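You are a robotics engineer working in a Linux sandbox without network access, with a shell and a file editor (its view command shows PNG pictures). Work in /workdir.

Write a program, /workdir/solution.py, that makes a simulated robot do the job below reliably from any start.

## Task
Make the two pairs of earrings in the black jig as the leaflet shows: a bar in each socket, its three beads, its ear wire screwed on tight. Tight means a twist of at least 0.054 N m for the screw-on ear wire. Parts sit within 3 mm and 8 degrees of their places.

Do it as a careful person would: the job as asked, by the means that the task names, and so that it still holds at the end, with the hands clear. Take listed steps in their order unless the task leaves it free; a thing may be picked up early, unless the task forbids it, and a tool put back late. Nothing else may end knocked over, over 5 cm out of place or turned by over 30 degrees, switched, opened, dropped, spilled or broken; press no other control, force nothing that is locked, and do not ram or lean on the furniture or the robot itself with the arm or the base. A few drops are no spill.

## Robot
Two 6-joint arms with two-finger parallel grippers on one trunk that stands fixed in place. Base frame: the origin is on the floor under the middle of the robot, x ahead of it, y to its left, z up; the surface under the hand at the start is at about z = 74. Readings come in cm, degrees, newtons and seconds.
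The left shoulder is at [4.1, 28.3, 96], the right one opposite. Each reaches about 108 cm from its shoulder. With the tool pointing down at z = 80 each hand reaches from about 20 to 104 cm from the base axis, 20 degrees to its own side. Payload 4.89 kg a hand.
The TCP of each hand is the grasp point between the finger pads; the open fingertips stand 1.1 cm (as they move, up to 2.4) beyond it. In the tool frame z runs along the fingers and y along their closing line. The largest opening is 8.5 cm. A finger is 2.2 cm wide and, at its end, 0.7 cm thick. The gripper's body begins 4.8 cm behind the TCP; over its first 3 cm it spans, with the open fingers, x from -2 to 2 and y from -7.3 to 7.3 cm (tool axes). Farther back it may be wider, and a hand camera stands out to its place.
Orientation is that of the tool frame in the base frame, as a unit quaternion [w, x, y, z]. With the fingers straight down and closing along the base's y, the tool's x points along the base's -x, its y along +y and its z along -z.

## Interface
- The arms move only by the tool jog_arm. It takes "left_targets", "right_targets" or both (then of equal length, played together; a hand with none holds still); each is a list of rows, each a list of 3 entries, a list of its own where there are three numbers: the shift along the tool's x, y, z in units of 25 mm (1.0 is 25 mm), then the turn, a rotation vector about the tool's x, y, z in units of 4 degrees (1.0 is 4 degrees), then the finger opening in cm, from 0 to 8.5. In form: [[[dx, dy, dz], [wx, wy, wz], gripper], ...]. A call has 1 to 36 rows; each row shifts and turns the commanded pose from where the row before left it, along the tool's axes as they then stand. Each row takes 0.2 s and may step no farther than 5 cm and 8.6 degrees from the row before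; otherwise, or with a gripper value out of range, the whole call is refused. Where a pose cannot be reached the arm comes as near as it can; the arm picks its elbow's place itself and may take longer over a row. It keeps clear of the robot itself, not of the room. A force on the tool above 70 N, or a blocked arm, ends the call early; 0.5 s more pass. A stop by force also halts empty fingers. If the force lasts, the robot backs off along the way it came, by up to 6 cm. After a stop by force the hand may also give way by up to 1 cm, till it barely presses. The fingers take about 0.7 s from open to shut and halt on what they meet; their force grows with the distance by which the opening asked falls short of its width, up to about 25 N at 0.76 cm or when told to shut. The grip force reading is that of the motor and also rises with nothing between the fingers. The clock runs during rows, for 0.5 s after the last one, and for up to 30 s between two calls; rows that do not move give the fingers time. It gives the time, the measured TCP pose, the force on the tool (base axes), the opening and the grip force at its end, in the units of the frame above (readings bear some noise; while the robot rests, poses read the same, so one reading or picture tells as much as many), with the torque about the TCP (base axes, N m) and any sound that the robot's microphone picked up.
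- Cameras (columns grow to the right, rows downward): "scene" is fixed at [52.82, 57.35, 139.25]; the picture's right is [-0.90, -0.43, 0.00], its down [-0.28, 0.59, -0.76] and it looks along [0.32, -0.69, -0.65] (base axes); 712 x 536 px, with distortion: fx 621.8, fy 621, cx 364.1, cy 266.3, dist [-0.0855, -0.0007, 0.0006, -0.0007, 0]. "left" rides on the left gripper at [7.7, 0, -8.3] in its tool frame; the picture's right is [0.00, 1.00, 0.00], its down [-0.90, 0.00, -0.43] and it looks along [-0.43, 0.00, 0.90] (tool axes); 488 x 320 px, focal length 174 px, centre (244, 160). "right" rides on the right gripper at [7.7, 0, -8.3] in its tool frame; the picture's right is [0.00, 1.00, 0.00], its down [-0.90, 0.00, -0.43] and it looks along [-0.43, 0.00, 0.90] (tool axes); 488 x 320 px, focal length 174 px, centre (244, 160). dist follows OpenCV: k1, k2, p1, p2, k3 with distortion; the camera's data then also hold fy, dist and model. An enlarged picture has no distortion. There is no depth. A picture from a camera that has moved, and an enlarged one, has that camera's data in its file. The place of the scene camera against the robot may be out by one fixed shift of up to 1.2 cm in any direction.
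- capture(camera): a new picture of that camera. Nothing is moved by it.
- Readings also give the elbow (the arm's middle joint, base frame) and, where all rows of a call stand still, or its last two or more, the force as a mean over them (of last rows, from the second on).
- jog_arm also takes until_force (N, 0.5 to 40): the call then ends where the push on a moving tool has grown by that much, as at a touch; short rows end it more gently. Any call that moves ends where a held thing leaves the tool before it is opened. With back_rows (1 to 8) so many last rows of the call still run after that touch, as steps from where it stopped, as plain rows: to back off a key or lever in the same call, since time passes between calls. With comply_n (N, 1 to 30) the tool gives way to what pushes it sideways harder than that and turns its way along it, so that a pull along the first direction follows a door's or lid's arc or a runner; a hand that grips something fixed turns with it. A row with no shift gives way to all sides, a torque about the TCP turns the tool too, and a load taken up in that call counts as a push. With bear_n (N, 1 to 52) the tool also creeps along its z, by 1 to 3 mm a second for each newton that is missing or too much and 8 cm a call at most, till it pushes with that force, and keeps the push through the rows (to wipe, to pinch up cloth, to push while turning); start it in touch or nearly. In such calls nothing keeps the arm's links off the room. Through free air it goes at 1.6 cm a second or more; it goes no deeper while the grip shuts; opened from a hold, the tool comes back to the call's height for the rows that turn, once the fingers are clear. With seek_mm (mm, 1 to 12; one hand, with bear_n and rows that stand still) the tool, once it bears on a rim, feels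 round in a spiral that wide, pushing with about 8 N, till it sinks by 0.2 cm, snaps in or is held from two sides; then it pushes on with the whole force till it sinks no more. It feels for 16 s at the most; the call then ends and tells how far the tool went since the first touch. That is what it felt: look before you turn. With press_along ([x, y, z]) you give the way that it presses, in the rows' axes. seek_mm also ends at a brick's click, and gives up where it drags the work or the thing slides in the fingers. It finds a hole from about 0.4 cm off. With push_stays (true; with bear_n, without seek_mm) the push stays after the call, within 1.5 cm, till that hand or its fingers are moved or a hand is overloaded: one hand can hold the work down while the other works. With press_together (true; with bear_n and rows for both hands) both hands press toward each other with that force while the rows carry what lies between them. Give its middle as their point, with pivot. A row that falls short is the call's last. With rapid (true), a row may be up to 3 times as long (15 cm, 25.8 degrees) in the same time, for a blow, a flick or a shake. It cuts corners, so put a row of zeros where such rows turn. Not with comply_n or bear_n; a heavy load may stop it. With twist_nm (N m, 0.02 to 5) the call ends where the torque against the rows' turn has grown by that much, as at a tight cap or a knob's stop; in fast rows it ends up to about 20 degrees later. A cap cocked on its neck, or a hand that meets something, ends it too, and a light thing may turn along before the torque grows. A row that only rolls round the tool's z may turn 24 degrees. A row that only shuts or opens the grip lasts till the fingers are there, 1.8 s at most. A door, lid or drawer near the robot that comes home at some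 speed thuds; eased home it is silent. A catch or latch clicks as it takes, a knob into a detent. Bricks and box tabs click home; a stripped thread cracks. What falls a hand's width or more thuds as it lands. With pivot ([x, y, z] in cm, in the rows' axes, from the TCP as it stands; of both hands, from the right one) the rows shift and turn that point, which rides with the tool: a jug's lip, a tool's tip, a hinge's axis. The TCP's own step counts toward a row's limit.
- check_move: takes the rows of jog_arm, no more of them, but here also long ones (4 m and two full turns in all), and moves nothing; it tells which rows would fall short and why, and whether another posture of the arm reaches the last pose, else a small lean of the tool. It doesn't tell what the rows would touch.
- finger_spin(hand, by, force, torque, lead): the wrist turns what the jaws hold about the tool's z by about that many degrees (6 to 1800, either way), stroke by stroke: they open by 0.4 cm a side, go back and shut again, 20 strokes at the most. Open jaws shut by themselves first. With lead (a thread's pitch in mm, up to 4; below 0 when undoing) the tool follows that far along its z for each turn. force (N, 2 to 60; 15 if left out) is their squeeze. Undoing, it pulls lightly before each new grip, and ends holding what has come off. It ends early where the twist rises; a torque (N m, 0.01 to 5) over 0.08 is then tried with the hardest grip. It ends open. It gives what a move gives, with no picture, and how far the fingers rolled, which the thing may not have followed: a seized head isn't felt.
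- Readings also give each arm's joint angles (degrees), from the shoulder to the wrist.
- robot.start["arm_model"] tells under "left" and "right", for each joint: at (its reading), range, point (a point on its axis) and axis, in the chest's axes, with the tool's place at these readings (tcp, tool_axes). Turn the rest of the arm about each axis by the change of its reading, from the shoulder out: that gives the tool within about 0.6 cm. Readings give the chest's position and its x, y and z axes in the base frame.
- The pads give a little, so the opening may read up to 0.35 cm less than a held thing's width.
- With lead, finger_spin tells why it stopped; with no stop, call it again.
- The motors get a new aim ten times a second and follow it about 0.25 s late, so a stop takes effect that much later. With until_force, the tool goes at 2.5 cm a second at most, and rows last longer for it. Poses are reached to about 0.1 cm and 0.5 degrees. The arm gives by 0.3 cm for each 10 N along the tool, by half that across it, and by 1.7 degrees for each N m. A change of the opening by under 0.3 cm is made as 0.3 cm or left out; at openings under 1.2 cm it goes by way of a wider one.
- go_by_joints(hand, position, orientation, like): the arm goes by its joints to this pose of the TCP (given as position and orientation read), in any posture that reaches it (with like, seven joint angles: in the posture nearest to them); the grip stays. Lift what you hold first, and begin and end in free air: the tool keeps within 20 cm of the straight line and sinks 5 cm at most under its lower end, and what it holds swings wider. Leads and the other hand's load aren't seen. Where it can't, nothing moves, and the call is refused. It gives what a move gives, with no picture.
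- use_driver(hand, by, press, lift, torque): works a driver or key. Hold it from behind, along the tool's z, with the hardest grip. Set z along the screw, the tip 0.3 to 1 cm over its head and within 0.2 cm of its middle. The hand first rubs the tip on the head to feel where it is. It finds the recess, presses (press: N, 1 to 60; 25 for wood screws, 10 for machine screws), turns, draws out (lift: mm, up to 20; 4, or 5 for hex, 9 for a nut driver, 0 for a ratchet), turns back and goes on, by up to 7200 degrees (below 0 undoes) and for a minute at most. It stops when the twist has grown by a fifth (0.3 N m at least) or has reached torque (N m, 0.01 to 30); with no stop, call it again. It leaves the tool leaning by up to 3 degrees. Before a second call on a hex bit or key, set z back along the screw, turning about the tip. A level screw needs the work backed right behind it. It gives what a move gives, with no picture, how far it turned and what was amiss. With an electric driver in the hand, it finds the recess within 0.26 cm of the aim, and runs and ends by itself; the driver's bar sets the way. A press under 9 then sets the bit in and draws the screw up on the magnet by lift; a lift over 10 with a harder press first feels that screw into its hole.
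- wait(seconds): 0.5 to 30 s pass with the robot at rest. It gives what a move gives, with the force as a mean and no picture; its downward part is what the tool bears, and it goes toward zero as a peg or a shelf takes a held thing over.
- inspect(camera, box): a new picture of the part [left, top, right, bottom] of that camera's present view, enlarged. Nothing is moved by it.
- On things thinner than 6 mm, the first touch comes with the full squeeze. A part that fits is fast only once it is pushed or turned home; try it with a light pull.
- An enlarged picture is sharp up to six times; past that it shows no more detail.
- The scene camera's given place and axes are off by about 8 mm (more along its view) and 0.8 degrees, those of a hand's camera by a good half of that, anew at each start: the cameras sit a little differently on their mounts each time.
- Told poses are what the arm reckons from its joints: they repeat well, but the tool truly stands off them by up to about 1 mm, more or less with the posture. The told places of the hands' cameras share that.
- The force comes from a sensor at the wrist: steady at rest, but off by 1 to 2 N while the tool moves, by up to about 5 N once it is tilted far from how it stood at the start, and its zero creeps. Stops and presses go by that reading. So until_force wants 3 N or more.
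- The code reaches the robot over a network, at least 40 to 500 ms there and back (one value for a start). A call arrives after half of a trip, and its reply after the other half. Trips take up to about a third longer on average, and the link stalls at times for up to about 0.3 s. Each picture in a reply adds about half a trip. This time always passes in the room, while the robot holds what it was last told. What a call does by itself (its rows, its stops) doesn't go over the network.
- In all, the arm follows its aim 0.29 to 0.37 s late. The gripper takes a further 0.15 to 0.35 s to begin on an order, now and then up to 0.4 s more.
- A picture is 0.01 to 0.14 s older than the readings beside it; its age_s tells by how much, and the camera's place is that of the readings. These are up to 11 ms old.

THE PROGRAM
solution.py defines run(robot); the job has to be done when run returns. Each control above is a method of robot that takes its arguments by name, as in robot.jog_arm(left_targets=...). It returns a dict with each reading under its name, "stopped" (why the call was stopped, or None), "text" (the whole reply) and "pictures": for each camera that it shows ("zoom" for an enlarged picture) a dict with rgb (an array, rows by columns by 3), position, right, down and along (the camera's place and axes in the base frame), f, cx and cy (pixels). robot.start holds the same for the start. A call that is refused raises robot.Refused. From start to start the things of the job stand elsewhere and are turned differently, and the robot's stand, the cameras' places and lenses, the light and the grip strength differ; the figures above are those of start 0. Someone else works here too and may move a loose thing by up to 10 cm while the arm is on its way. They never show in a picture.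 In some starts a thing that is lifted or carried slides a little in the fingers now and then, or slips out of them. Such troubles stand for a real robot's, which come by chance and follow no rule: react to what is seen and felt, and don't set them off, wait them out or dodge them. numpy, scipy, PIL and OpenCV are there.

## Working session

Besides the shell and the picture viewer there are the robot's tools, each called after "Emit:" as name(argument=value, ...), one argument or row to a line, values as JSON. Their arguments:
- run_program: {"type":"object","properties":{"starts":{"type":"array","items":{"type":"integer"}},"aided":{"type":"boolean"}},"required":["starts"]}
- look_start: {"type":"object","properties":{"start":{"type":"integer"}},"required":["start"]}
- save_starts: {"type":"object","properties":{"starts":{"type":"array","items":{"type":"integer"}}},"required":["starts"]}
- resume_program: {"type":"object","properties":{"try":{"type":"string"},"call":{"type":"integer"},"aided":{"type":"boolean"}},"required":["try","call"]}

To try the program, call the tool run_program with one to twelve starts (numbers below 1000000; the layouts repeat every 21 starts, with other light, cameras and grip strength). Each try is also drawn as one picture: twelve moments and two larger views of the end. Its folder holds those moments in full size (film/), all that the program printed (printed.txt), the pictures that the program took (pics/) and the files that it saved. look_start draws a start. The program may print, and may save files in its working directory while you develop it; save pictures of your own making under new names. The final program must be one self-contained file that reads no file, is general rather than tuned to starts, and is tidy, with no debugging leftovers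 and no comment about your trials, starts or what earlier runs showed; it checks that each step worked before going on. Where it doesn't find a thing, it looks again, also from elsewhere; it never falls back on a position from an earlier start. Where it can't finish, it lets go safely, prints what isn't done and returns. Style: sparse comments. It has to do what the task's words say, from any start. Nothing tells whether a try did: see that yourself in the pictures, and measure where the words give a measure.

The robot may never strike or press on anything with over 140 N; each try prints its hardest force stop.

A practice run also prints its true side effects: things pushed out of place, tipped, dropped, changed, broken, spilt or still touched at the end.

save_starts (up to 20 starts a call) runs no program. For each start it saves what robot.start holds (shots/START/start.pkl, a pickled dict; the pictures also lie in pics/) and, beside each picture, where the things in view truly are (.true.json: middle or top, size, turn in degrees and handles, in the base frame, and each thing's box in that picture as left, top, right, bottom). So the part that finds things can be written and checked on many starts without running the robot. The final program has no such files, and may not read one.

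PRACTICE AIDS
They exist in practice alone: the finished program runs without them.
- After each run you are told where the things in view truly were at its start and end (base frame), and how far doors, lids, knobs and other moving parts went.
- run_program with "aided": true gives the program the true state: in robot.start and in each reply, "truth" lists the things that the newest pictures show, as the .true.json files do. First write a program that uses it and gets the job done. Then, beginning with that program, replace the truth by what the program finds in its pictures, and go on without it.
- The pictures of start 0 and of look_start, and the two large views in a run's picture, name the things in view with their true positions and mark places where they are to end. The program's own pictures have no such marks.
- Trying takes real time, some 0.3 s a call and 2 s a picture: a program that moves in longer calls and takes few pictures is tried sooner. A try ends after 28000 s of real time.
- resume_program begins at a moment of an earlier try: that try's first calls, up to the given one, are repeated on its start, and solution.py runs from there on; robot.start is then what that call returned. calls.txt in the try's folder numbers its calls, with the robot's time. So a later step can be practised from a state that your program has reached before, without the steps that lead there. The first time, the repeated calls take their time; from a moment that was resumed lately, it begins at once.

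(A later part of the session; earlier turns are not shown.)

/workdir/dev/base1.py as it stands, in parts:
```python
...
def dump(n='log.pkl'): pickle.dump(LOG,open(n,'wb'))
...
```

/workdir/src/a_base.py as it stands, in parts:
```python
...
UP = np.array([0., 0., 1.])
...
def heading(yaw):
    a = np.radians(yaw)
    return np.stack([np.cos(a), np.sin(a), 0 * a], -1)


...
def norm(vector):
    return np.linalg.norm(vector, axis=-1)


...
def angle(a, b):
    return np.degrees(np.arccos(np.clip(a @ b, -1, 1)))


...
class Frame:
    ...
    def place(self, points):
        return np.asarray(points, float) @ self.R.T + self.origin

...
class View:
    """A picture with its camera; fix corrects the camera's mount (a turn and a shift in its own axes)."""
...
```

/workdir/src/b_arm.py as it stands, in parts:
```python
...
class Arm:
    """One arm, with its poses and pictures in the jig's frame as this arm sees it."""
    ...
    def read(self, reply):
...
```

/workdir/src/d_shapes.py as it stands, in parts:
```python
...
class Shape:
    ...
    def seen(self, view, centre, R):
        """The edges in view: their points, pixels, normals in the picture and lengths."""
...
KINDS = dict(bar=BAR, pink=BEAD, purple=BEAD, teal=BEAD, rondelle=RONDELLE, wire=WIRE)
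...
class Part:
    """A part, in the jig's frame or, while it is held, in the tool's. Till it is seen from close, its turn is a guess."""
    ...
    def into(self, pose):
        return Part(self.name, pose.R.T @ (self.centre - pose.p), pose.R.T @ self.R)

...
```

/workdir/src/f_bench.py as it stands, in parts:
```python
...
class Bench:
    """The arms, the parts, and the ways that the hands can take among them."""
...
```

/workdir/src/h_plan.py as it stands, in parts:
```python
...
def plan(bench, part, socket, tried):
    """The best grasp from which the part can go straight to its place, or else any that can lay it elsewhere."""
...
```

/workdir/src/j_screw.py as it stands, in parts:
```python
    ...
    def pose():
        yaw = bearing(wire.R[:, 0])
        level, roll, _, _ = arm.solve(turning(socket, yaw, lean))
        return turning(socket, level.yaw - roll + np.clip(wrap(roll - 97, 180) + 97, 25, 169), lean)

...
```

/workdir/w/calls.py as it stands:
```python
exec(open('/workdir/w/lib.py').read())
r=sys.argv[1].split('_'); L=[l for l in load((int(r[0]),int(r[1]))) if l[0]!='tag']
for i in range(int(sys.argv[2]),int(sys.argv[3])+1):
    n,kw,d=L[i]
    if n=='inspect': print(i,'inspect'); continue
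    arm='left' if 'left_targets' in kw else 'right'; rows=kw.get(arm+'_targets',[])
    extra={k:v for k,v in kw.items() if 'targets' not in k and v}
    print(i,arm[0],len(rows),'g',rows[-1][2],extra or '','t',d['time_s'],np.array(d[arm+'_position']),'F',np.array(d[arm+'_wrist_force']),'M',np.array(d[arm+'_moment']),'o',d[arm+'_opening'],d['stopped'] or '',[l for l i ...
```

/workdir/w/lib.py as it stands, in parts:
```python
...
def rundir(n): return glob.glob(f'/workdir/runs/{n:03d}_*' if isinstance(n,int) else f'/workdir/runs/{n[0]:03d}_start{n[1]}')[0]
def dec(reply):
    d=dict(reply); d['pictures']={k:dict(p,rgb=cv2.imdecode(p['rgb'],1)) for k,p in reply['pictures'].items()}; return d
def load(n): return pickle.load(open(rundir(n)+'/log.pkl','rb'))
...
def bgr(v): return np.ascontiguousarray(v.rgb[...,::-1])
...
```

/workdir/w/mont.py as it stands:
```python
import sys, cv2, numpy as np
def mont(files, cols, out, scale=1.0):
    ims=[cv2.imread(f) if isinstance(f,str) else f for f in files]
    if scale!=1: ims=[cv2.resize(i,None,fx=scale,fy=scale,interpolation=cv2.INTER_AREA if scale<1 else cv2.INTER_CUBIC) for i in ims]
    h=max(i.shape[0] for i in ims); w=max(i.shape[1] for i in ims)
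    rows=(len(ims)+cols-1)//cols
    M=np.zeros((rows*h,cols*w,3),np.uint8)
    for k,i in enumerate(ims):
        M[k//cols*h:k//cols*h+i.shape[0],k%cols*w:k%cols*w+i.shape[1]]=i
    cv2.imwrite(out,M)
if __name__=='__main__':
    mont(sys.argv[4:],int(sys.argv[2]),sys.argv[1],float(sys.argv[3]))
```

View /workdir/w/m1.png

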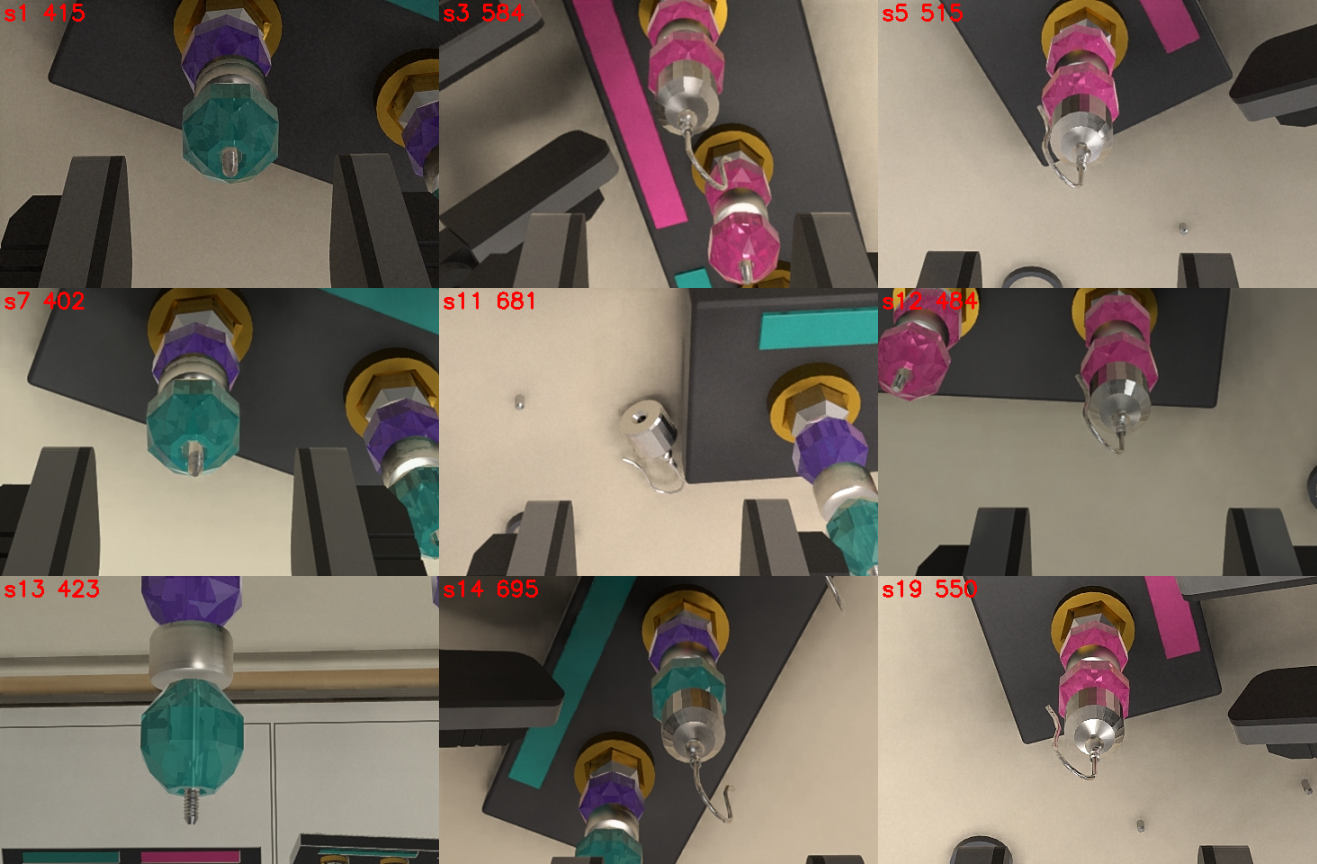

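```bash
cd /workdir; sleep 420; cat /tmp/s1.txt /tmp/s2.txt; cat >> w/lib.py <<'E'
class Stub:
    def __init__(s,start): s.start=start
_starts={}
def bench_of(n,st):
    if n not in _starts:
        _starts[n]=pickle.load(open(f'/workdir/shots/{n[1]%21}/start.pkl','rb'))
        f=rundir(n)+'/start.pkl'
        if not os.path.exists(f): pickle.dump({k:v for k,v in load(n)[0][2].items() if k!='pictures'},open(f,'wb'))
        _starts[n]=pickle.load(open(f,'rb'))
    P=lambda p:p and Part(p[0],np.array(p[1]),np.array(p[2]),p[3]); arms=[]
    for name,(o,yaw,fix,grip,ld) in zip(('left','right'),st['arms']):
        a=Arm(Stub(_starts[n]),name,Frame(o,yaw)); a.fix,a.grip,a.load=np.array(fix),grip,P(ld); arms.append(a)
    b=Bench(arms); b.loose=[P(p) for p in st['loose']]; b.stacks=[[P(p) for p in s] for s in st['stacks']]; b.tight=set(st['tight']); return b
def states(n):
    f=rundir(n)+'/states.pkl'
    if not os.path.exists(f): pickle.dump([l[1]['state'] for l in load(n) if l[0]=='tag' and 'state' in l[1]],open(f,'wb'))
    return pickle.load(open(f,'rb'))
E
cat > w/t_plan.py <<'E'
exec(open('/workdir/w/lib.py').read())
for s in map(int,sys.argv[1:]):
    n=(32,s); st=states(n)[-1]; b=bench_of(n,st); k=st['socket']
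    for p in b.loose:
        t=time.time(); g=plan(b,p,k,[])
        print(s,'*' if p is b.loose[st['part']] else ' ',p.name,p.centre,'axis',p.R[:,2],'hook',p.R[:,0],'->',g and (g.arm.name,round(g.cost,1),round(g.pose.lean@heading(g.pose.yaw)),p.into(g.pose).centre,g.opening,bool(g.seat)),round(time.time()-t,1))
E
python3 w/t_plan.py 1 3 5 7 11 12 13 14
```

```text
32_1 18 417 417
32_3 23 587 587
32_5 20 518 518
32_7 17 404 404
32_10 23 786 786
32_2 14 558 558
32_11 21 683 683
32_12 18 487 487
32_13 18 425 425
32_14 22 698 698
32_19 22 553 553
32_6 4 345 345
1   wire [-14.67 -18.1   -1.1 ] axis [1.   0.04 0.02] hook [ 0.05 -0.97 -0.25] -> ('right', np.float64(3.9), -36, array([-0.8 , -0.  ,  2.06]), 2.5, True) 0.2
1   wire [-11.63   4.11  -1.13] axis [0.24 0.97 0.02] hook [ 0.94 -0.22 -0.25] -> ('left', np.float64(7.0), -52, array([-0.8 , -0.  ,  2.18]), 1.7, True) 0.2
1 * wire [-15.62  17.44  -1.11] axis [-0.27  0.96  0.04] hook [ 0.93  0.27 -0.25] -> None 0.1
1   wire [-13.57   3.3   -1.14] axis [ 0.18 -0.98 -0.02] hook [-0.98 -0.18 -0.11] -> None 0.2
3   wire [-16.   -25.19  -1.2 ] axis [ 0.33  0.95 -0.02] hook [ 0.95 -0.33  0.  ] -> None 0.1
3   wire [-18.95  18.96  -1.92] axis [-0.15 -0.99  0.03] hook [-0.96  0.14 -0.26] -> None 0.1
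3 * wire [-16.32   3.7   -1.17] axis [0.   1.   0.03] hook [ 0.98  0.   -0.17] -> None 0.1
5   wire [-14.81 -24.95  -1.17] axis [0.31 0.95 0.02] hook [ 0.95 -0.31 -0.1 ] -> ('right', np.float64(5.4), -45, array([-0.8 ,  0.  ,  2.06]), 1.7, True) 0.2
5   wire [-14.8  -11.58  -1.13] axis [ 0.1  -0.99  0.01] hook [-0.98 -0.1  -0.15] -> ('right', np.float64(5.5), -36, array([-0.8 ,  0.  ,  2.06]), 1.7, True) 0.2
5 * wire [-18.5   16.33  -1.93] axis [-0.01 -1.   -0.02] hook [-0.98  0.01 -0.18] -> None 0.1
7   wire [ -0.21 -18.61  -1.08] axis [-0.98  0.2   0.05] hook [ 0.19  0.97 -0.16] -> ('right', np.float64(6.5), -52, array([-0.8 ,  0.  ,  2.18]), 2.5, True) 0.2
7   wire [-13.38  -6.87  -1.13] axis [ 0.03 -1.   -0.01] hook [-0.99 -0.03 -0.12] -> ('right', np.float64(4.3), -36, array([-0.8 ,  0.  ,  2.06]), 2.5, True) 0.3
7   wire [-12.11   4.48  -1.11] axis [-0.69 -0.73  0.03] hook [-0.71  0.66 -0.25] -> ('left', np.float64(4.3), -36, array([-0.8 , -0.  ,  2.06]), 2.5, True) 0.4
7 * wire [-15.75   7.18  -1.1 ] axis [0.1  0.99 0.04] hook [ 0.97 -0.09 -0.23] -> None 0.1
11 * wire [  1.28 -10.38  -1.1 ] axis [ 0.89  0.45 -0.01] hook [ 0.45 -0.88 -0.16] -> None 0.1
12   wire [ -2.72 -19.84  -1.11] axis [-0.8  0.6  0. ] hook [0.58 0.77 0.25] -> ('right', np.float64(5.2), -36, array([-0.8 ,  0.  ,  2.06]), 2.5, True) 0.1
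12   wire [ -9.32 -11.84  -1.1 ] axis [-0.05 -1.   -0.01] hook [-1.    0.05  0.07] -> ('right', np.float64(1.5), 0, array([-0.5 , -0.  ,  1.93]), 2.5, False) 0.1
12 * wire [ 7.37 28.11 -1.93] axis [-0.68  0.73  0.03] hook [ 0.7   0.66 -0.27] -> None 0.1
13   wire [-18.29  -5.96  -1.95] axis [ 0.38 -0.92  0.01] hook [-0.9  -0.37 -0.21] -> None 0.1
13   wire [-10.27  -6.12  -1.14] axis [-0.96 -0.27  0.05] hook [-0.27  0.96 -0.11] -> ('left', np.float64(4.5), -36, array([-0.8 ,  0.  ,  2.06]), 2.5, True) 0.3
13   wire [-10.29  -2.34  -1.13] axis [-0.88 -0.48 -0.  ] hook [-0.47  0.86 -0.18] -> ('left', np.float64(4.6), -36, array([-0.8 , -0.  ,  2.06]), 2.5, True) 0.3
13 * wire [-18.45   7.55  -1.8 ] axis [0.71 0.51 0.48] hook [ 0.53 -0.84  0.12] -> None 0.1
14 * wire [-15.53 -17.42  -1.11] axis [-0.02 -1.    0.  ] hook [-1.    0.02 -0.07] -> None 0.1
```

```bash
cd /workdir; for s in 1 2 3 5 10 13 14 19; do echo "== $s"; grep -B6 "LAY DOWN" runs/032_start$s/notes.txt | grep -v "^--\|  ex \|  push" | grep -A9 "grip\|held" | grep -v "  re " | cut -c1-110; done
```

```text
== 1
199 grip pink left 1.48 [-0.01 -0.01  0.08]
202 held 0.77 [-0.17 -0.1  -0.03] [-0.03 -0.01]
203 LAY DOWN pink 1
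== 2
162 grip bar right 0.2 [0.02 0.01 0.08]
165 held 0.7 [-0.25 -0.04 -0.04] [25.76  0.44]
166   socket 0.58 [0.02 0.01 0.  ]
166 LAY DOWN bar 3
370 plan rondelle 2 right [-15.96 -16.83  -1.29] lies 0 tilt 0 [0.8  0.   2.18] 2.1 2.0 (15, 0) t 601.0
375 grip rondelle right 1.25 [-0.01 -0.04 -0.06]
378 held 0.92 [-0.31 -0.05 -0.05] [ -4.38 -12.98]
379 LAY DOWN rondelle 2
== 3
99 grip bar left 0.22 [ 0.07 -0.05  0.02]
102 held 0.79 [-0.23  0.1  -0.03] [25.8  -0.42]
103   socket 0.57 [-0.05  0.01 -0.01]
103 LAY DOWN bar 0
112 plan bar 0 left [ 5.42 13.56 -1.12] lies 0 tilt 0 [-0.   -0.01  4.78] 1.5 1.1 (-15, 0) t 140.5
117 grip bar left 0.22 [-0.04  0.03 -0.11]
120 held 0.64 [-0.21  0.09 -0.03] [26.72  0.04]
121   socket 0.56 [-0.04  0.03 -0.01]
121 LAY DOWN bar 0
130 plan bar 0 left [-9.65  9.07 -1.13] lies 0 tilt 0 [-0.   -0.01  4.78] 1.5 0.8 (-30, 0) t 168.4
135 grip bar left 0.22 [ 0.01 -0.   -0.01]
138 held 0.69 [-0.19  0.04 -0.03] [26.2  0. ]
139   socket 0.48 [-0.05  0.02 -0.01]
139 LAY DOWN bar 0
389 plan pink 0 left [-15.23   7.95  -0.88] lies 0 tilt 0 [ 0.8  -0.    1.78] 2.0 2.9 (-23, 0) t 577.8
394 grip pink left 1.48 [ 0.05 -0.01  0.01]
397 held 0.77 [-0.04  0.1  -0.01] [0.   0.03]
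398 LAY DOWN pink 0
== 5
353 grip pink left 1.48 [ 0.03  0.01 -0.01]
356 held 0.73 [-0.18 -0.08 -0.04] [-0.05  0.  ]
357 LAY DOWN pink 0
== 10
155 grip bar right 0.18 [ 0.01 -0.01  0.06]
158 held 0.76 [-0.28 -0.01 -0.04] [26.71  0.52]
159   socket 0.59 [ 0.1  -0.02  0.01]
159 LAY DOWN bar 3
== 13
271 grip rondelle right 1.2 [ 0.02 -0.05  0.06]
274 held 1.03 [-0.18 -0.1  -0.03] [-0.02 -0.01]
275 LAY DOWN rondelle 1
== 14
142 grip bar right 0.19 [-0.02  0.03 -0.02]
145 held 0.69 [-0.28 -0.04 -0.05] [23.87 -1.6 ]
146   socket 0.56 [ 0.04 -0.04  0.  ]
146 LAY DOWN bar 2
244 plan purple 2 right [-14.87  -9.38  -0.91] lies 0 tilt 0 [0.   0.   1.78] 2.4 1.1 (44, 0) t 300.3
249 grip purple right 1.49 [0.03 0.04 0.  ]
252 held 0.77 [-0.23  0.   -0.05] [-0.03  0.01]
253 LAY DOWN purple 2
== 19
124 grip bar left 0.2 [-0.07  0.   -0.07]
127 held 0.88 [-0.03  0.09 -0.  ] [4.39 0.53]
128   socket 0.51 [-0.03 -0.01 -0.  ]
128 LAY DOWN bar 1
175 plan bar 3 right [  5.47 -18.1   -1.14] lies 0 tilt 0 [-0.   -0.    4.78] 1.5 0.9 (0, 0) t 248.3
180 grip bar right 0.2 [-0.02 -0.02 -0.01]
183 held 0.81 [-0.21 -0.01 -0.03] [28.61  0.7 ]
184   socket 0.6 [-0.02  0.03 -0.  ]
184 LAY DOWN bar 3
256 plan purple 2 right [  5.21 -33.67  -1.7 ] lies 0 tilt 0 [0.   0.   1.78] 2.8 1.0 (45, 0) t 381.3
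261 grip purple right 1.48 [0.01 0.02 0.04]
264 held 0.32 [ 0.56 -0.72  0.09] [-30.08  11.36]
265 LAY DOWN purple 2
274 plan purple 2 right [-9.55  0.2  -0.92] lies 0 tilt 0 [0.   0.   1.78] 2.8 0.8 (44, 0) t 409.2
280 grip purple right 1.48 [0.04 0.03 0.04]
283 held 0.24 [-0.76  0.31 -0.17] [-0.   -0.04]
284 LAY DOWN purple 2
```

```bash
cd /workdir; cat > w/showfit.py <<'E'
# showfit.py cols run_start:call,... : overlay expected (red) and found (green) of the 're' notes
exec(open('/workdir/w/lib.py').read())
ims=[]
for a in sys.argv[2:]:
    r,cs=a.split(':'); n=tuple(map(int,r.split('_'))); want=set(map(int,cs.split(','))); i=-1; cal={}; last=None
    for name,kw,d in load(n):
        if name!='tag':
            i+=1
            if name=='inspect': last=(i,kw,d)
        elif 'origin' in kw: cal[d[1]]=(Frame(kw['origin'],kw['yaw']),kw['fix'])
        elif 'found' in kw and last[0] in want:
            v=View(dec(last[2])['pictures']['zoom'],*cal[last[1]['camera']]); nm,c,R=kw['part']; sh=KINDS[nm].shape; im=bgr(v)
            for (cc,RR),col in (((c,R),(0,0,255)),(kw['found'],(0,255,0))):
                for u in sh.seen(v,cc,RR)[1]: cv2.circle(im,tuple(np.round(u*16).astype(int).tolist()),14,col,-1,cv2.LINE_AA,4)
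            im=cv2.resize(im,(488,320)); cv2.putText(im,f's{n[1]} {last[0]} {d[2]}',(4,22),0,.7,(0,0,255),2); ims.append(im)
mont(ims,int(sys.argv[1]),'/workdir/w/m1.png',.95)
E
python3 w/showfit.py 3 32_1:202 32_2:165,378 32_3:102,397 32_5:356 32_13:274 32_14:252 32_19:127,264,283 32_2:299
```

```text
(no output)
```

View /workdir/w/m1.png

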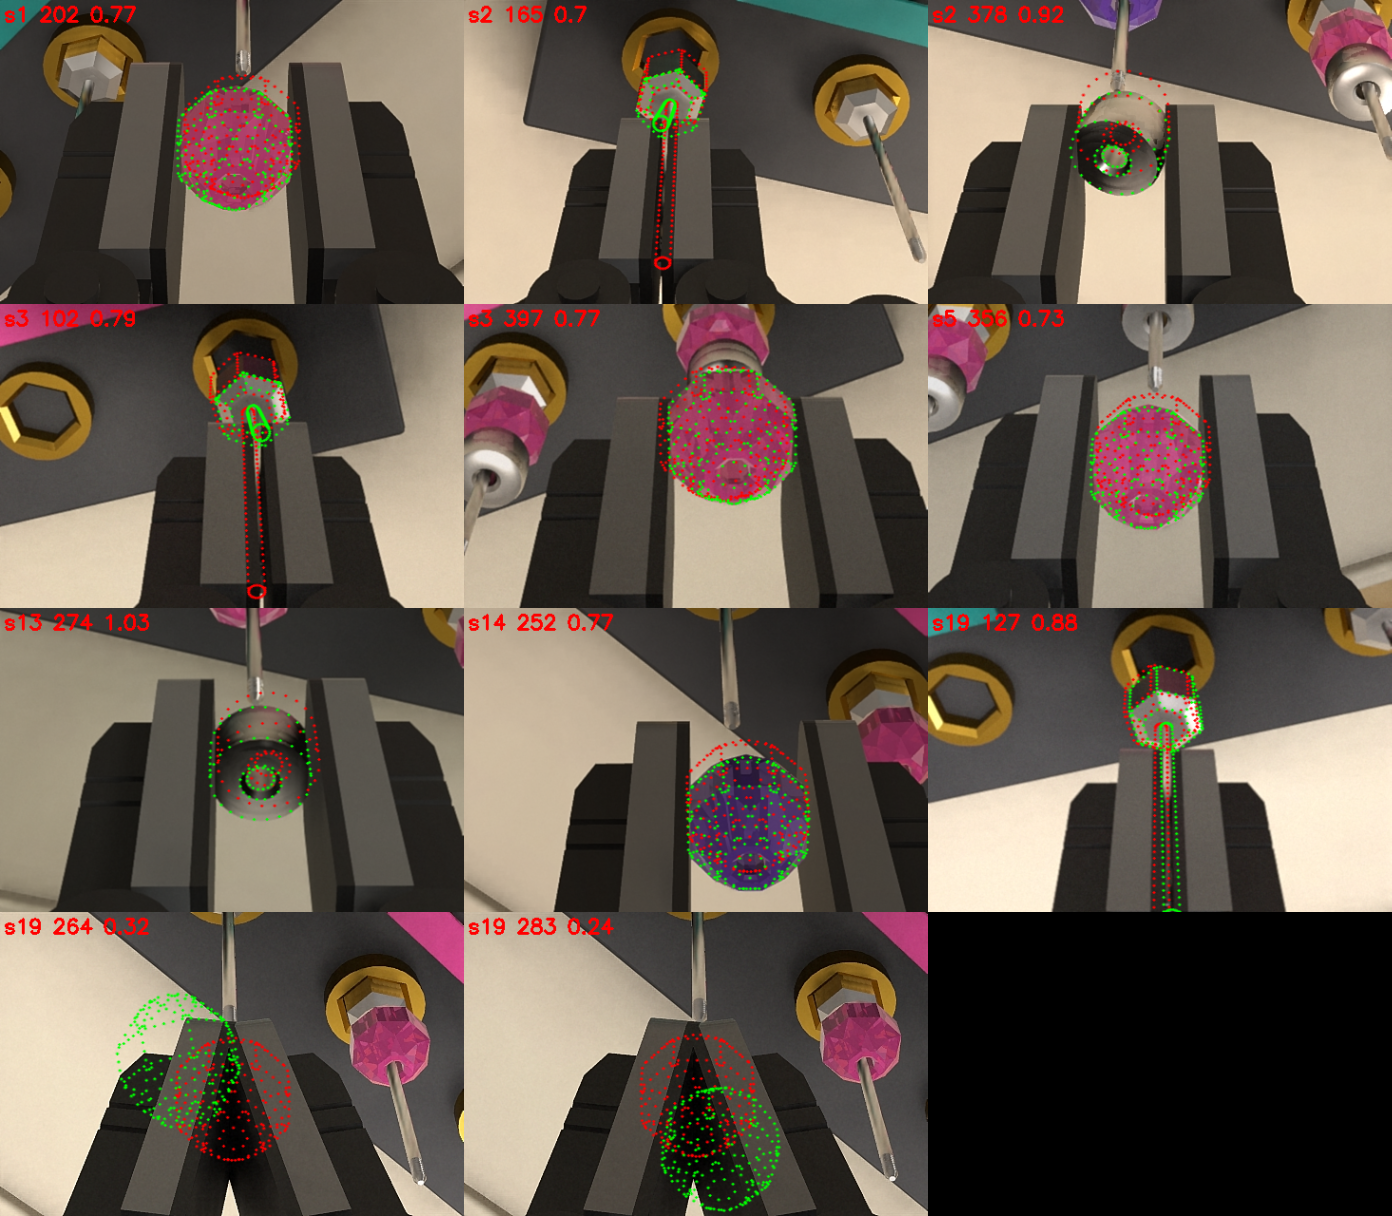

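```bash
cd /workdir; python3 w/calls.py 32_19 257 269 | cut -c1-150; cat > w/t_held3.py <<'E'
exec(open('/workdir/w/lib.py').read())
def things(d):
    T=d.get('truth') or []
    return T['things'] if isinstance(T,dict) else T
rows=[]
for s in map(int,sys.argv[2:]):
    n=(int(sys.argv[1]),s); i=-1; cal={}; L=load(n); re=None; fresh=False
    for name,kw,d in L:
        if name!='tag':
            i+=1
            if name=='inspect': pic=(kw['camera'],d)
            elif name=='jog_arm': last=d
        elif 'origin' in kw: cal[d[1]]=Frame(kw['origin'],kw['yaw'])
        elif 'found' in kw: re=kw
        elif d[0]=='grip': fresh=True; grip=d
        elif d[0]=='held' and fresh:
            fresh=False; arm=pic[0]; J=cal[arm]; nm,c,R=re['part']
            if nm in('bar','wire'): continue
            w,x,y,z=last[arm+'_orientation']; Rt=Rotation.from_quat([x,y,z,w]).as_matrix(); p=np.array(last[arm+'_position'])
            T=[t for t in things(pic[1]) if norm(np.array(t['centre'])-J.place(c))<1.2]
            e,f=Rt.T@(J.place(c)-p),Rt.T@(J.place(re['found'][0])-p)
            tr=Rt.T@(np.array(T[0]['centre'])-p) if T else np.full(3,np.nan)
            rows.append((s,i,nm,arm[0],e,f-e,tr-e,last[arm+'_opening'],T and T[0]['tilt'],round(angle(re['found'][1][:,2],UP))))
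for r in rows:
    if norm(r[5])>.12 or not norm(r[6])<.17: print(*r)
for s in sorted({r[0] for r in rows}): print(s,*[(a,np.nanmedian([r[5] for r in rows if r[0]==s and r[3]==a],0),np.nanmedian([r[6] for r in rows if r[0]==s and r[3]==a],0)) for a in 'lr'])
E
python3 w/t_held3.py 32 1 2 3 5 7 13 14 19
```

```text
257 r 3 g 2.8 {'rapid': True} t 384.2 [ 89.48 -43.86  79.09] F [0.7 0.9 0.4] M [-0.13  0.11  0.  ] o 2.8  
258 inspect
259 r 2 g 2.8  t 385.7 [ 89.49 -43.85  77.92] F [0.5 0.2 1.1] M [-0.02  0.07  0.01] o 2.8  
260 r 6 g 2.8 {'until_force': 4} t 387.7 [ 89.51 -43.88  76.59] F [0.5 0.7 0.8] M [-0.09  0.08  0.  ] o 2.8  
261 r 1 g 0.0  t 389.1 [ 89.5  -43.87  76.59] F [0.4 0.5 0.9] M [-0.06  0.06  0.  ] o 1.48  
262 r 1 g 0.0  t 390.1 [ 89.54 -43.85  79.19] F [0.5 0.6 0.3] M [-0.08  0.07  0.  ] o 1.48  
263 r 16 g 0.0  t 394.2 [ 84.07 -12.53  85.14] F [0.5 1.  1.1] M [-0.14  0.09  0.  ] o 1.27  
264 inspect
265 inspect
266 r 10 g 0.0  t 398.5 [ 74.74 -10.28  79.92] F [0.4 0.7 0.5] M [-0.09  0.07  0.  ] o 1.27  
267 r 1 g 0.0  t 399.5 [ 74.72 -10.33  78.37] F [-0.4  0.3  1.4] M [-0.02 -0.05  0.01] o 1.27  
268 r 11 g 0.0 {'until_force': 4} t 402.7 [ 74.72 -10.33  77.1 ] F [0.6 0.4 1.3] M [-0.05  0.05  0.01] o 1.27 stopped in row 11 (right hand): the forc
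269 r 1 g 2.8  t 404.1 [ 74.72 -10.34  77.14] F [ 0.6 -0.1  1.8] M [-0.07  0.06  0.  ] o 2.84  
1 202 pink l [ 0.   -0.    1.86] [-0.17 -0.1  -0.03] [-0.    0.   -0.04] 1.48 2 1
1 221 pink r [ 0.03 -0.    1.8 ] [-0.07 -0.03 -0.01] [ 0.09  0.02 -0.22] 1.48 2 4
2 296 rondelle l [0.47 0.   2.13] [-0.19  0.01 -0.03] [ 0.15  0.05 -0.49] 1.17 5 7
2 378 rondelle r [ 0.78 -0.    2.13] [-0.31 -0.05 -0.05] [-0.13 -0.03 -0.34] 1.25 16 14
3 256 pink l [ 0.07 -0.    1.75] [-0.1   0.01 -0.02] [-0.12 -0.04 -0.13] 1.48 3 0
3 312 rondelle l [ 0.06 -0.    2.12] [-0.15  0.1  -0.03] [-0.07  0.   -0.09] 1.33 10 10
3 328 rondelle l [-0.01  0.    2.18] [-0.12  0.09 -0.02] [ 0.01 -0.06 -0.27] 1.33 14 13
3 360 rondelle r [ 0.09 -0.    2.27] [-0.18  0.06 -0.03] [ 0.02  0.03 -0.25] 1.33 10 10
3 377 rondelle r [-0.02 -0.    2.15] [-0.04  0.05 -0.01] [ 0.16  0.05 -0.1 ] 1.19 1 0
3 444 pink r [ 0.06 -0.01  1.77] [-0.02  0.01 -0.  ] [ 0.13  0.06 -0.11] 1.48 1 1
5 230 purple r [-0.82  0.    1.88] [-0.14  0.04 -0.03] [-0.02 -0.06 -0.21] 1.48 1 0
5 265 purple r [ 0.03 -0.    1.8 ] [-0.08  0.04 -0.01] [-0.07 -0.02 -0.17] 1.48 1 0
5 282 rondelle l [-0.03 -0.    2.17] [-0.12 -0.09 -0.02] [-0.1  -0.04 -0.11] 1.15 1 1
5 314 rondelle r [-0.06 -0.    2.23] [-0.15  0.01 -0.03] [-0.03  0.04 -0.26] 1.29 10 10
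5 330 rondelle r [-0.83 -0.    2.2 ] [-0.03 -0.02 -0.01] [ 0.11 -0.01 -0.17] 1.18 1 0
5 356 pink l [ 0.04 -0.    1.77] [-0.18 -0.08 -0.04] [-0.03 -0.16 -0.26] 1.48 3 1
5 374 pink l [ 0.   -0.    1.82] [-0.02 -0.08 -0.  ] [ 0.01 -0.12 -0.13] 1.48 0 0
5 394 pink r [-0.04  0.    1.85] [-0.07  0.01 -0.01] [-0.01  0.03 -0.19] 1.48 3 1
5 413 teal r [ 0.06 -0.    1.78] [-0.08  0.05 -0.02] [-0.04 -0.03 -0.16] 1.48 1 1
7 261 rondelle l [ 0.02 -0.    2.16] [-0.1  -0.01 -0.02] [-0.01 -0.1  -0.24] 1.25 0 0
7 277 rondelle l [0.06 0.   2.2 ] [-0.14 -0.03 -0.02] [ 0.   -0.11 -0.35] 1.29 8 8
7 335 pink l [ 0.82 -0.    1.78] [-0.06 -0.01 -0.01] [-0.03 -0.09 -0.24] 1.48 1 0
13 221 purple r [ 0.04 -0.    1.83] [-0.05 -0.11 -0.01] [ 0.05 -0.06 -0.16] 1.47 2 0
13 257 rondelle l [ 0.07 -0.    2.18] [-0.18  0.   -0.04] [ 0.01 -0.   -0.28] 1.31 15 15
13 274 rondelle r [ 0.02 -0.    2.24] [-0.18 -0.1  -0.03] [-0.08 -0.01 -0.18] 1.2 2 1
13 293 rondelle l [-0.01 -0.    2.24] [-0.15  0.04 -0.03] [ 0.05  0.06 -0.12] 1.31 10 10
13 310 rondelle r [0.04 0.   2.21] [-0.07 -0.07 -0.01] [ 0.12 -0.01 -0.2 ] 1.31 11 10
14 211 pink l [0.51 0.   1.81] [ 0.04 -0.13  0.01] [-0.02 -0.17  0.08] 1.49 1 0
14 252 purple r [0.04 0.   1.78] [-0.23  0.   -0.05] [-0.   -0.02 -0.25] 1.49 1 0
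14 271 purple l [0.02 0.   1.8 ] [-0.12 -0.09 -0.02] [-0.07 -0.06 -0.07] 1.49 2 0
14 380 pink l [ 0.03 -0.    1.81] [-0.1  -0.1  -0.02] [-0.   -0.05 -0.01] 1.49 2 1
19 243 pink l [0.88 0.   1.82] [-0.16  0.06 -0.02] [-0.06  0.09 -0.07] 1.48 3 0
19 264 purple r [0.01 0.   1.82] [ 0.56 -0.72  0.09] [nan nan nan] 1.27 [] 34
19 283 purple r [ 0.05 -0.    1.82] [-0.76  0.31 -0.17] [nan nan nan] 1.32 [] 0
19 320 purple r [-0.05  0.    1.94] [-0.12 -0.02 -0.07] [-0.04 -0.03 -0.23] 1.48 1 0
19 336 rondelle l [0.52 0.   2.18] [-0.09  0.13 -0.02] [ 0.08  0.04 -0.07] 1.2 1 1
19 462 teal r [-0.06 -0.    1.84] [-0.15 -0.02 -0.03] [ 0.   -0.05 -0.28] 1.53 10 10
1 ('l', array([-0.04, -0.09, -0.01]), array([-0.02,  0.07,  0.05])) ('r', array([-0.06, -0.02, -0.01]), array([ 0.04,  0.02, -0.01]))
2 ('l', array([-0.06, -0.03, -0.01]), array([ 0.01,  0.01, -0.01])) ('r', array([-0.06, -0.01, -0.01]), array([ 0.02, -0.  , -0.06]))
3 ('l', array([-0.07,  0.08, -0.01]), array([-0.07, -0.02, -0.06])) ('r', array([-0.04,  0.01, -0.01]), array([ 0.03,  0.03, -0.1 ]))
5 ('l', array([-0.07, -0.08, -0.01]), array([-0.01, -0.08, -0.12])) ('r', array([-0.07,  0.03, -0.01]), array([-0.02, -0.01, -0.17]))
7 ('l', array([-0.08, -0.01, -0.01]), array([-0.01, -0.09, -0.24])) ('r', array([-0.03,  0.03, -0.01]), array([ 0.01,  0.03, -0.04]))
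13 ('l', array([-0.05,  0.01, -0.01]), array([ 0.04, -0.01, -0.03])) ('r', array([-0.04, -0.09, -0.01]), array([ 0.04, -0.01, -0.16]))
14 ('l', array([-0.04, -0.08, -0.01]), array([-0.06, -0.05, -0.01])) ('r', array([-0.07, -0.01, -0.01]), array([-0.01, -0.02, -0.11]))
19 ('l', array([-0.13,  0.09, -0.02]), array([ 0.01,  0.07, -0.07])) ('r', array([-0.05, -0.02, -0.01]), array([ 0.01, -0.02, -0.1 ]))
```

```bash
cd /workdir; cat > w/t_held4.py <<'E'
exec(open('/workdir/w/lib.py').read())
def things(d):
    T=d.get('truth') or []
    return T['things'] if isinstance(T,dict) else T
for s in map(int,sys.argv[2:]):
    n=(int(sys.argv[1]),s); L=load(n); C=[l for l in L if l[0]!='tag']; i=-1; out=[]
    for name,kw,d in L:
        if name!='tag': i+=1
        elif d[0]=='grip' and d[1] not in('bar','wire'):
            arm=d[2]; seq=[]
            for j in range(i-1,i+3):
                r=C[j][2]
                if C[j][0]!='jog_arm': continue
                w,x,y,z=r[arm+'_orientation']; Rt=Rotation.from_quat([x,y,z,w]).as_matrix(); p=np.array(r[arm+'_position'])
                T=[Rt.T@(np.array(t['centre'])-p) for t in things(r)]; T=[t for t in T if norm(t[:2])<1.2 and abs(t[2])<4]
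                seq.append(T[0][2] if T else np.nan)
            out.append(f"{d[1][0]}{arm[0]}{seq[0]:.1f}"+''.join(f"{10*(v-seq[0]):+.0f}" for v in seq[1:])); sq=C[i][2][arm+'_grip_force']
    print(s,sq,' '.join(out))
E
python3 w/t_held4.py 32 1 2 3 5 7 10 11 12 13 14 19
```

```text
1 23.9 pl1.9-1-1-0 pl1.9-1-1-1 pr1.9-3-2-3 pr1.7-1-1-0 pr1.8-1-1-1 rl2.3-0+0-0 rl2.3-1-2-1 rr2.2+0+0+0 rr2.1+0+1-0 pl1.8-1-1-1 pl1.8-1-1-0 tl1.9-1-1-1 tr1.9-1-1-1
2 23.9 pl1.8-1-1-1 pl1.9-1-1-0 pr1.8-1-1-1 pr1.7+0-1+0 rl2.3-1-1-2 rl2.2-5-5-6 rr2.2+0-1+0 rr2.1-3-3-3 rr2.2-1-1-1
3 21.5 pl1.8-0-0+0 pl1.9-3-2-2 pr1.8-1-1-1 pr1.7-0+0-1 rl2.2-2-2-2 rl2.2-3-2-3 rr2.2-2-2-2 rr2.1-1-1-1 pl1.9-1-1-2 pl1.9-0-1-0 pr1.8-1-1-1 tr1.7-0+0+0 tr2.3+0-0-0
5 24.7 pl1.7-0-1-1 pr1.8-1-1-0 pr1.8-1-1-2 pr1.8-1-1-1 rl2.1-1-1-1 rr2.1-1-1-1 rr2.2-2-2-2 rr2.1-1-1-1 pl1.8-2-2-2 pl1.8-0-1+0 pr1.8-1-1-1 tr1.7-1-1-1 tr1.8-0-1+0
7 31.2 pl1.7+0+0-0 pr1.9-1-1-0 pr1.9-0-0+0 pr1.8-0+0-1 rl2.1-1-1-1 rl2.1-2-2-3 rr2.2-1-1-1 rr2.2-1-1-1 pl1.7-1-1-1 pr2.1-0-1-1 tr1.9-1-0-1 tr1.9-1-0-0
10 22.8 pr2.0-1-2-1 pr1.8-1-1-2 pr1.9+0-0-0 pr1.8+0-0-0 rl2.3+0+0+nan rr2.3-2-2-2 rr2.3-2-2-2 rr2.4-2-2-2 rr2.5-0+0-0 pr2.4-1-0-0 pr1.8-1-1-1 tr1.8-1-1-0 tr1.9-0-1-1
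11 23.2 pl1.8-1+0-0 pl1.8-2-3-3 pr1.7-2-2-1 pr1.8-0-1+0 rl2.2-1-1-1 rr2.2-1-0-1 rr2.2+0-0+0 rr2.1-1-1-1 pl2.0-0-0-1 pr1.8-1-1-1 tr1.8-1-1-1 tr1.8-0-0-0
12 22.3 pr1.8+0+0+0 pr1.8-1-1-1 pr2.4+0-1-0 pr2.0+0+0+0 rr2.3-1-1-1 rr2.2-0-0-0 rr2.1-1-1-1 rr2.2-1-1-1 pr1.9-1-1-1 pr1.8-1-1-0 tr2.0-2-2-2 tr1.8+0-0-0
13 38.5 pl2.3+0-1-1 pl1.8-1-1-0 pr1.8-1-2-1 pr1.7-1-1-1 rl2.2-3-3-3 rr2.2-1-1-2 rl2.3-2-2-2 rr2.2-2-2-2 rr2.1-0-0-0 pl1.8-1-1-1 pl1.9-1-1-0 tr1.7+0+0-0 tl2.1-0-0-1
14 20.7 pl1.9+0-0+0 pl1.8-2-2-2 pr1.7-1-1-2 pl1.9-1-2-2 pr1.7-1-0-1 rl2.2+0-0-0 rr2.1-1-0-1 rr2.3-1-1-1 rr2.1+0-0-0 pl1.8+0+1+0 pl1.9-1-1-1 tl1.8-0-0+0 tr2.1-1-0-0
19 25.8 pr1.8-1-2-1 pl1.9-2-2-2 pr1.8+0+0-37 pr1.8-1-1-37 pr1.7-1-0-1 pr2.0-1-1-3 rl2.2-1-1-1 rr2.1-1-1+0 rr2.2-1-1-2 rr2.1+0+0-0 pr2.3-1-0-1 pr1.8-1-1-1 tr1.8-1-0-1 tr1.8-2-2-3
```

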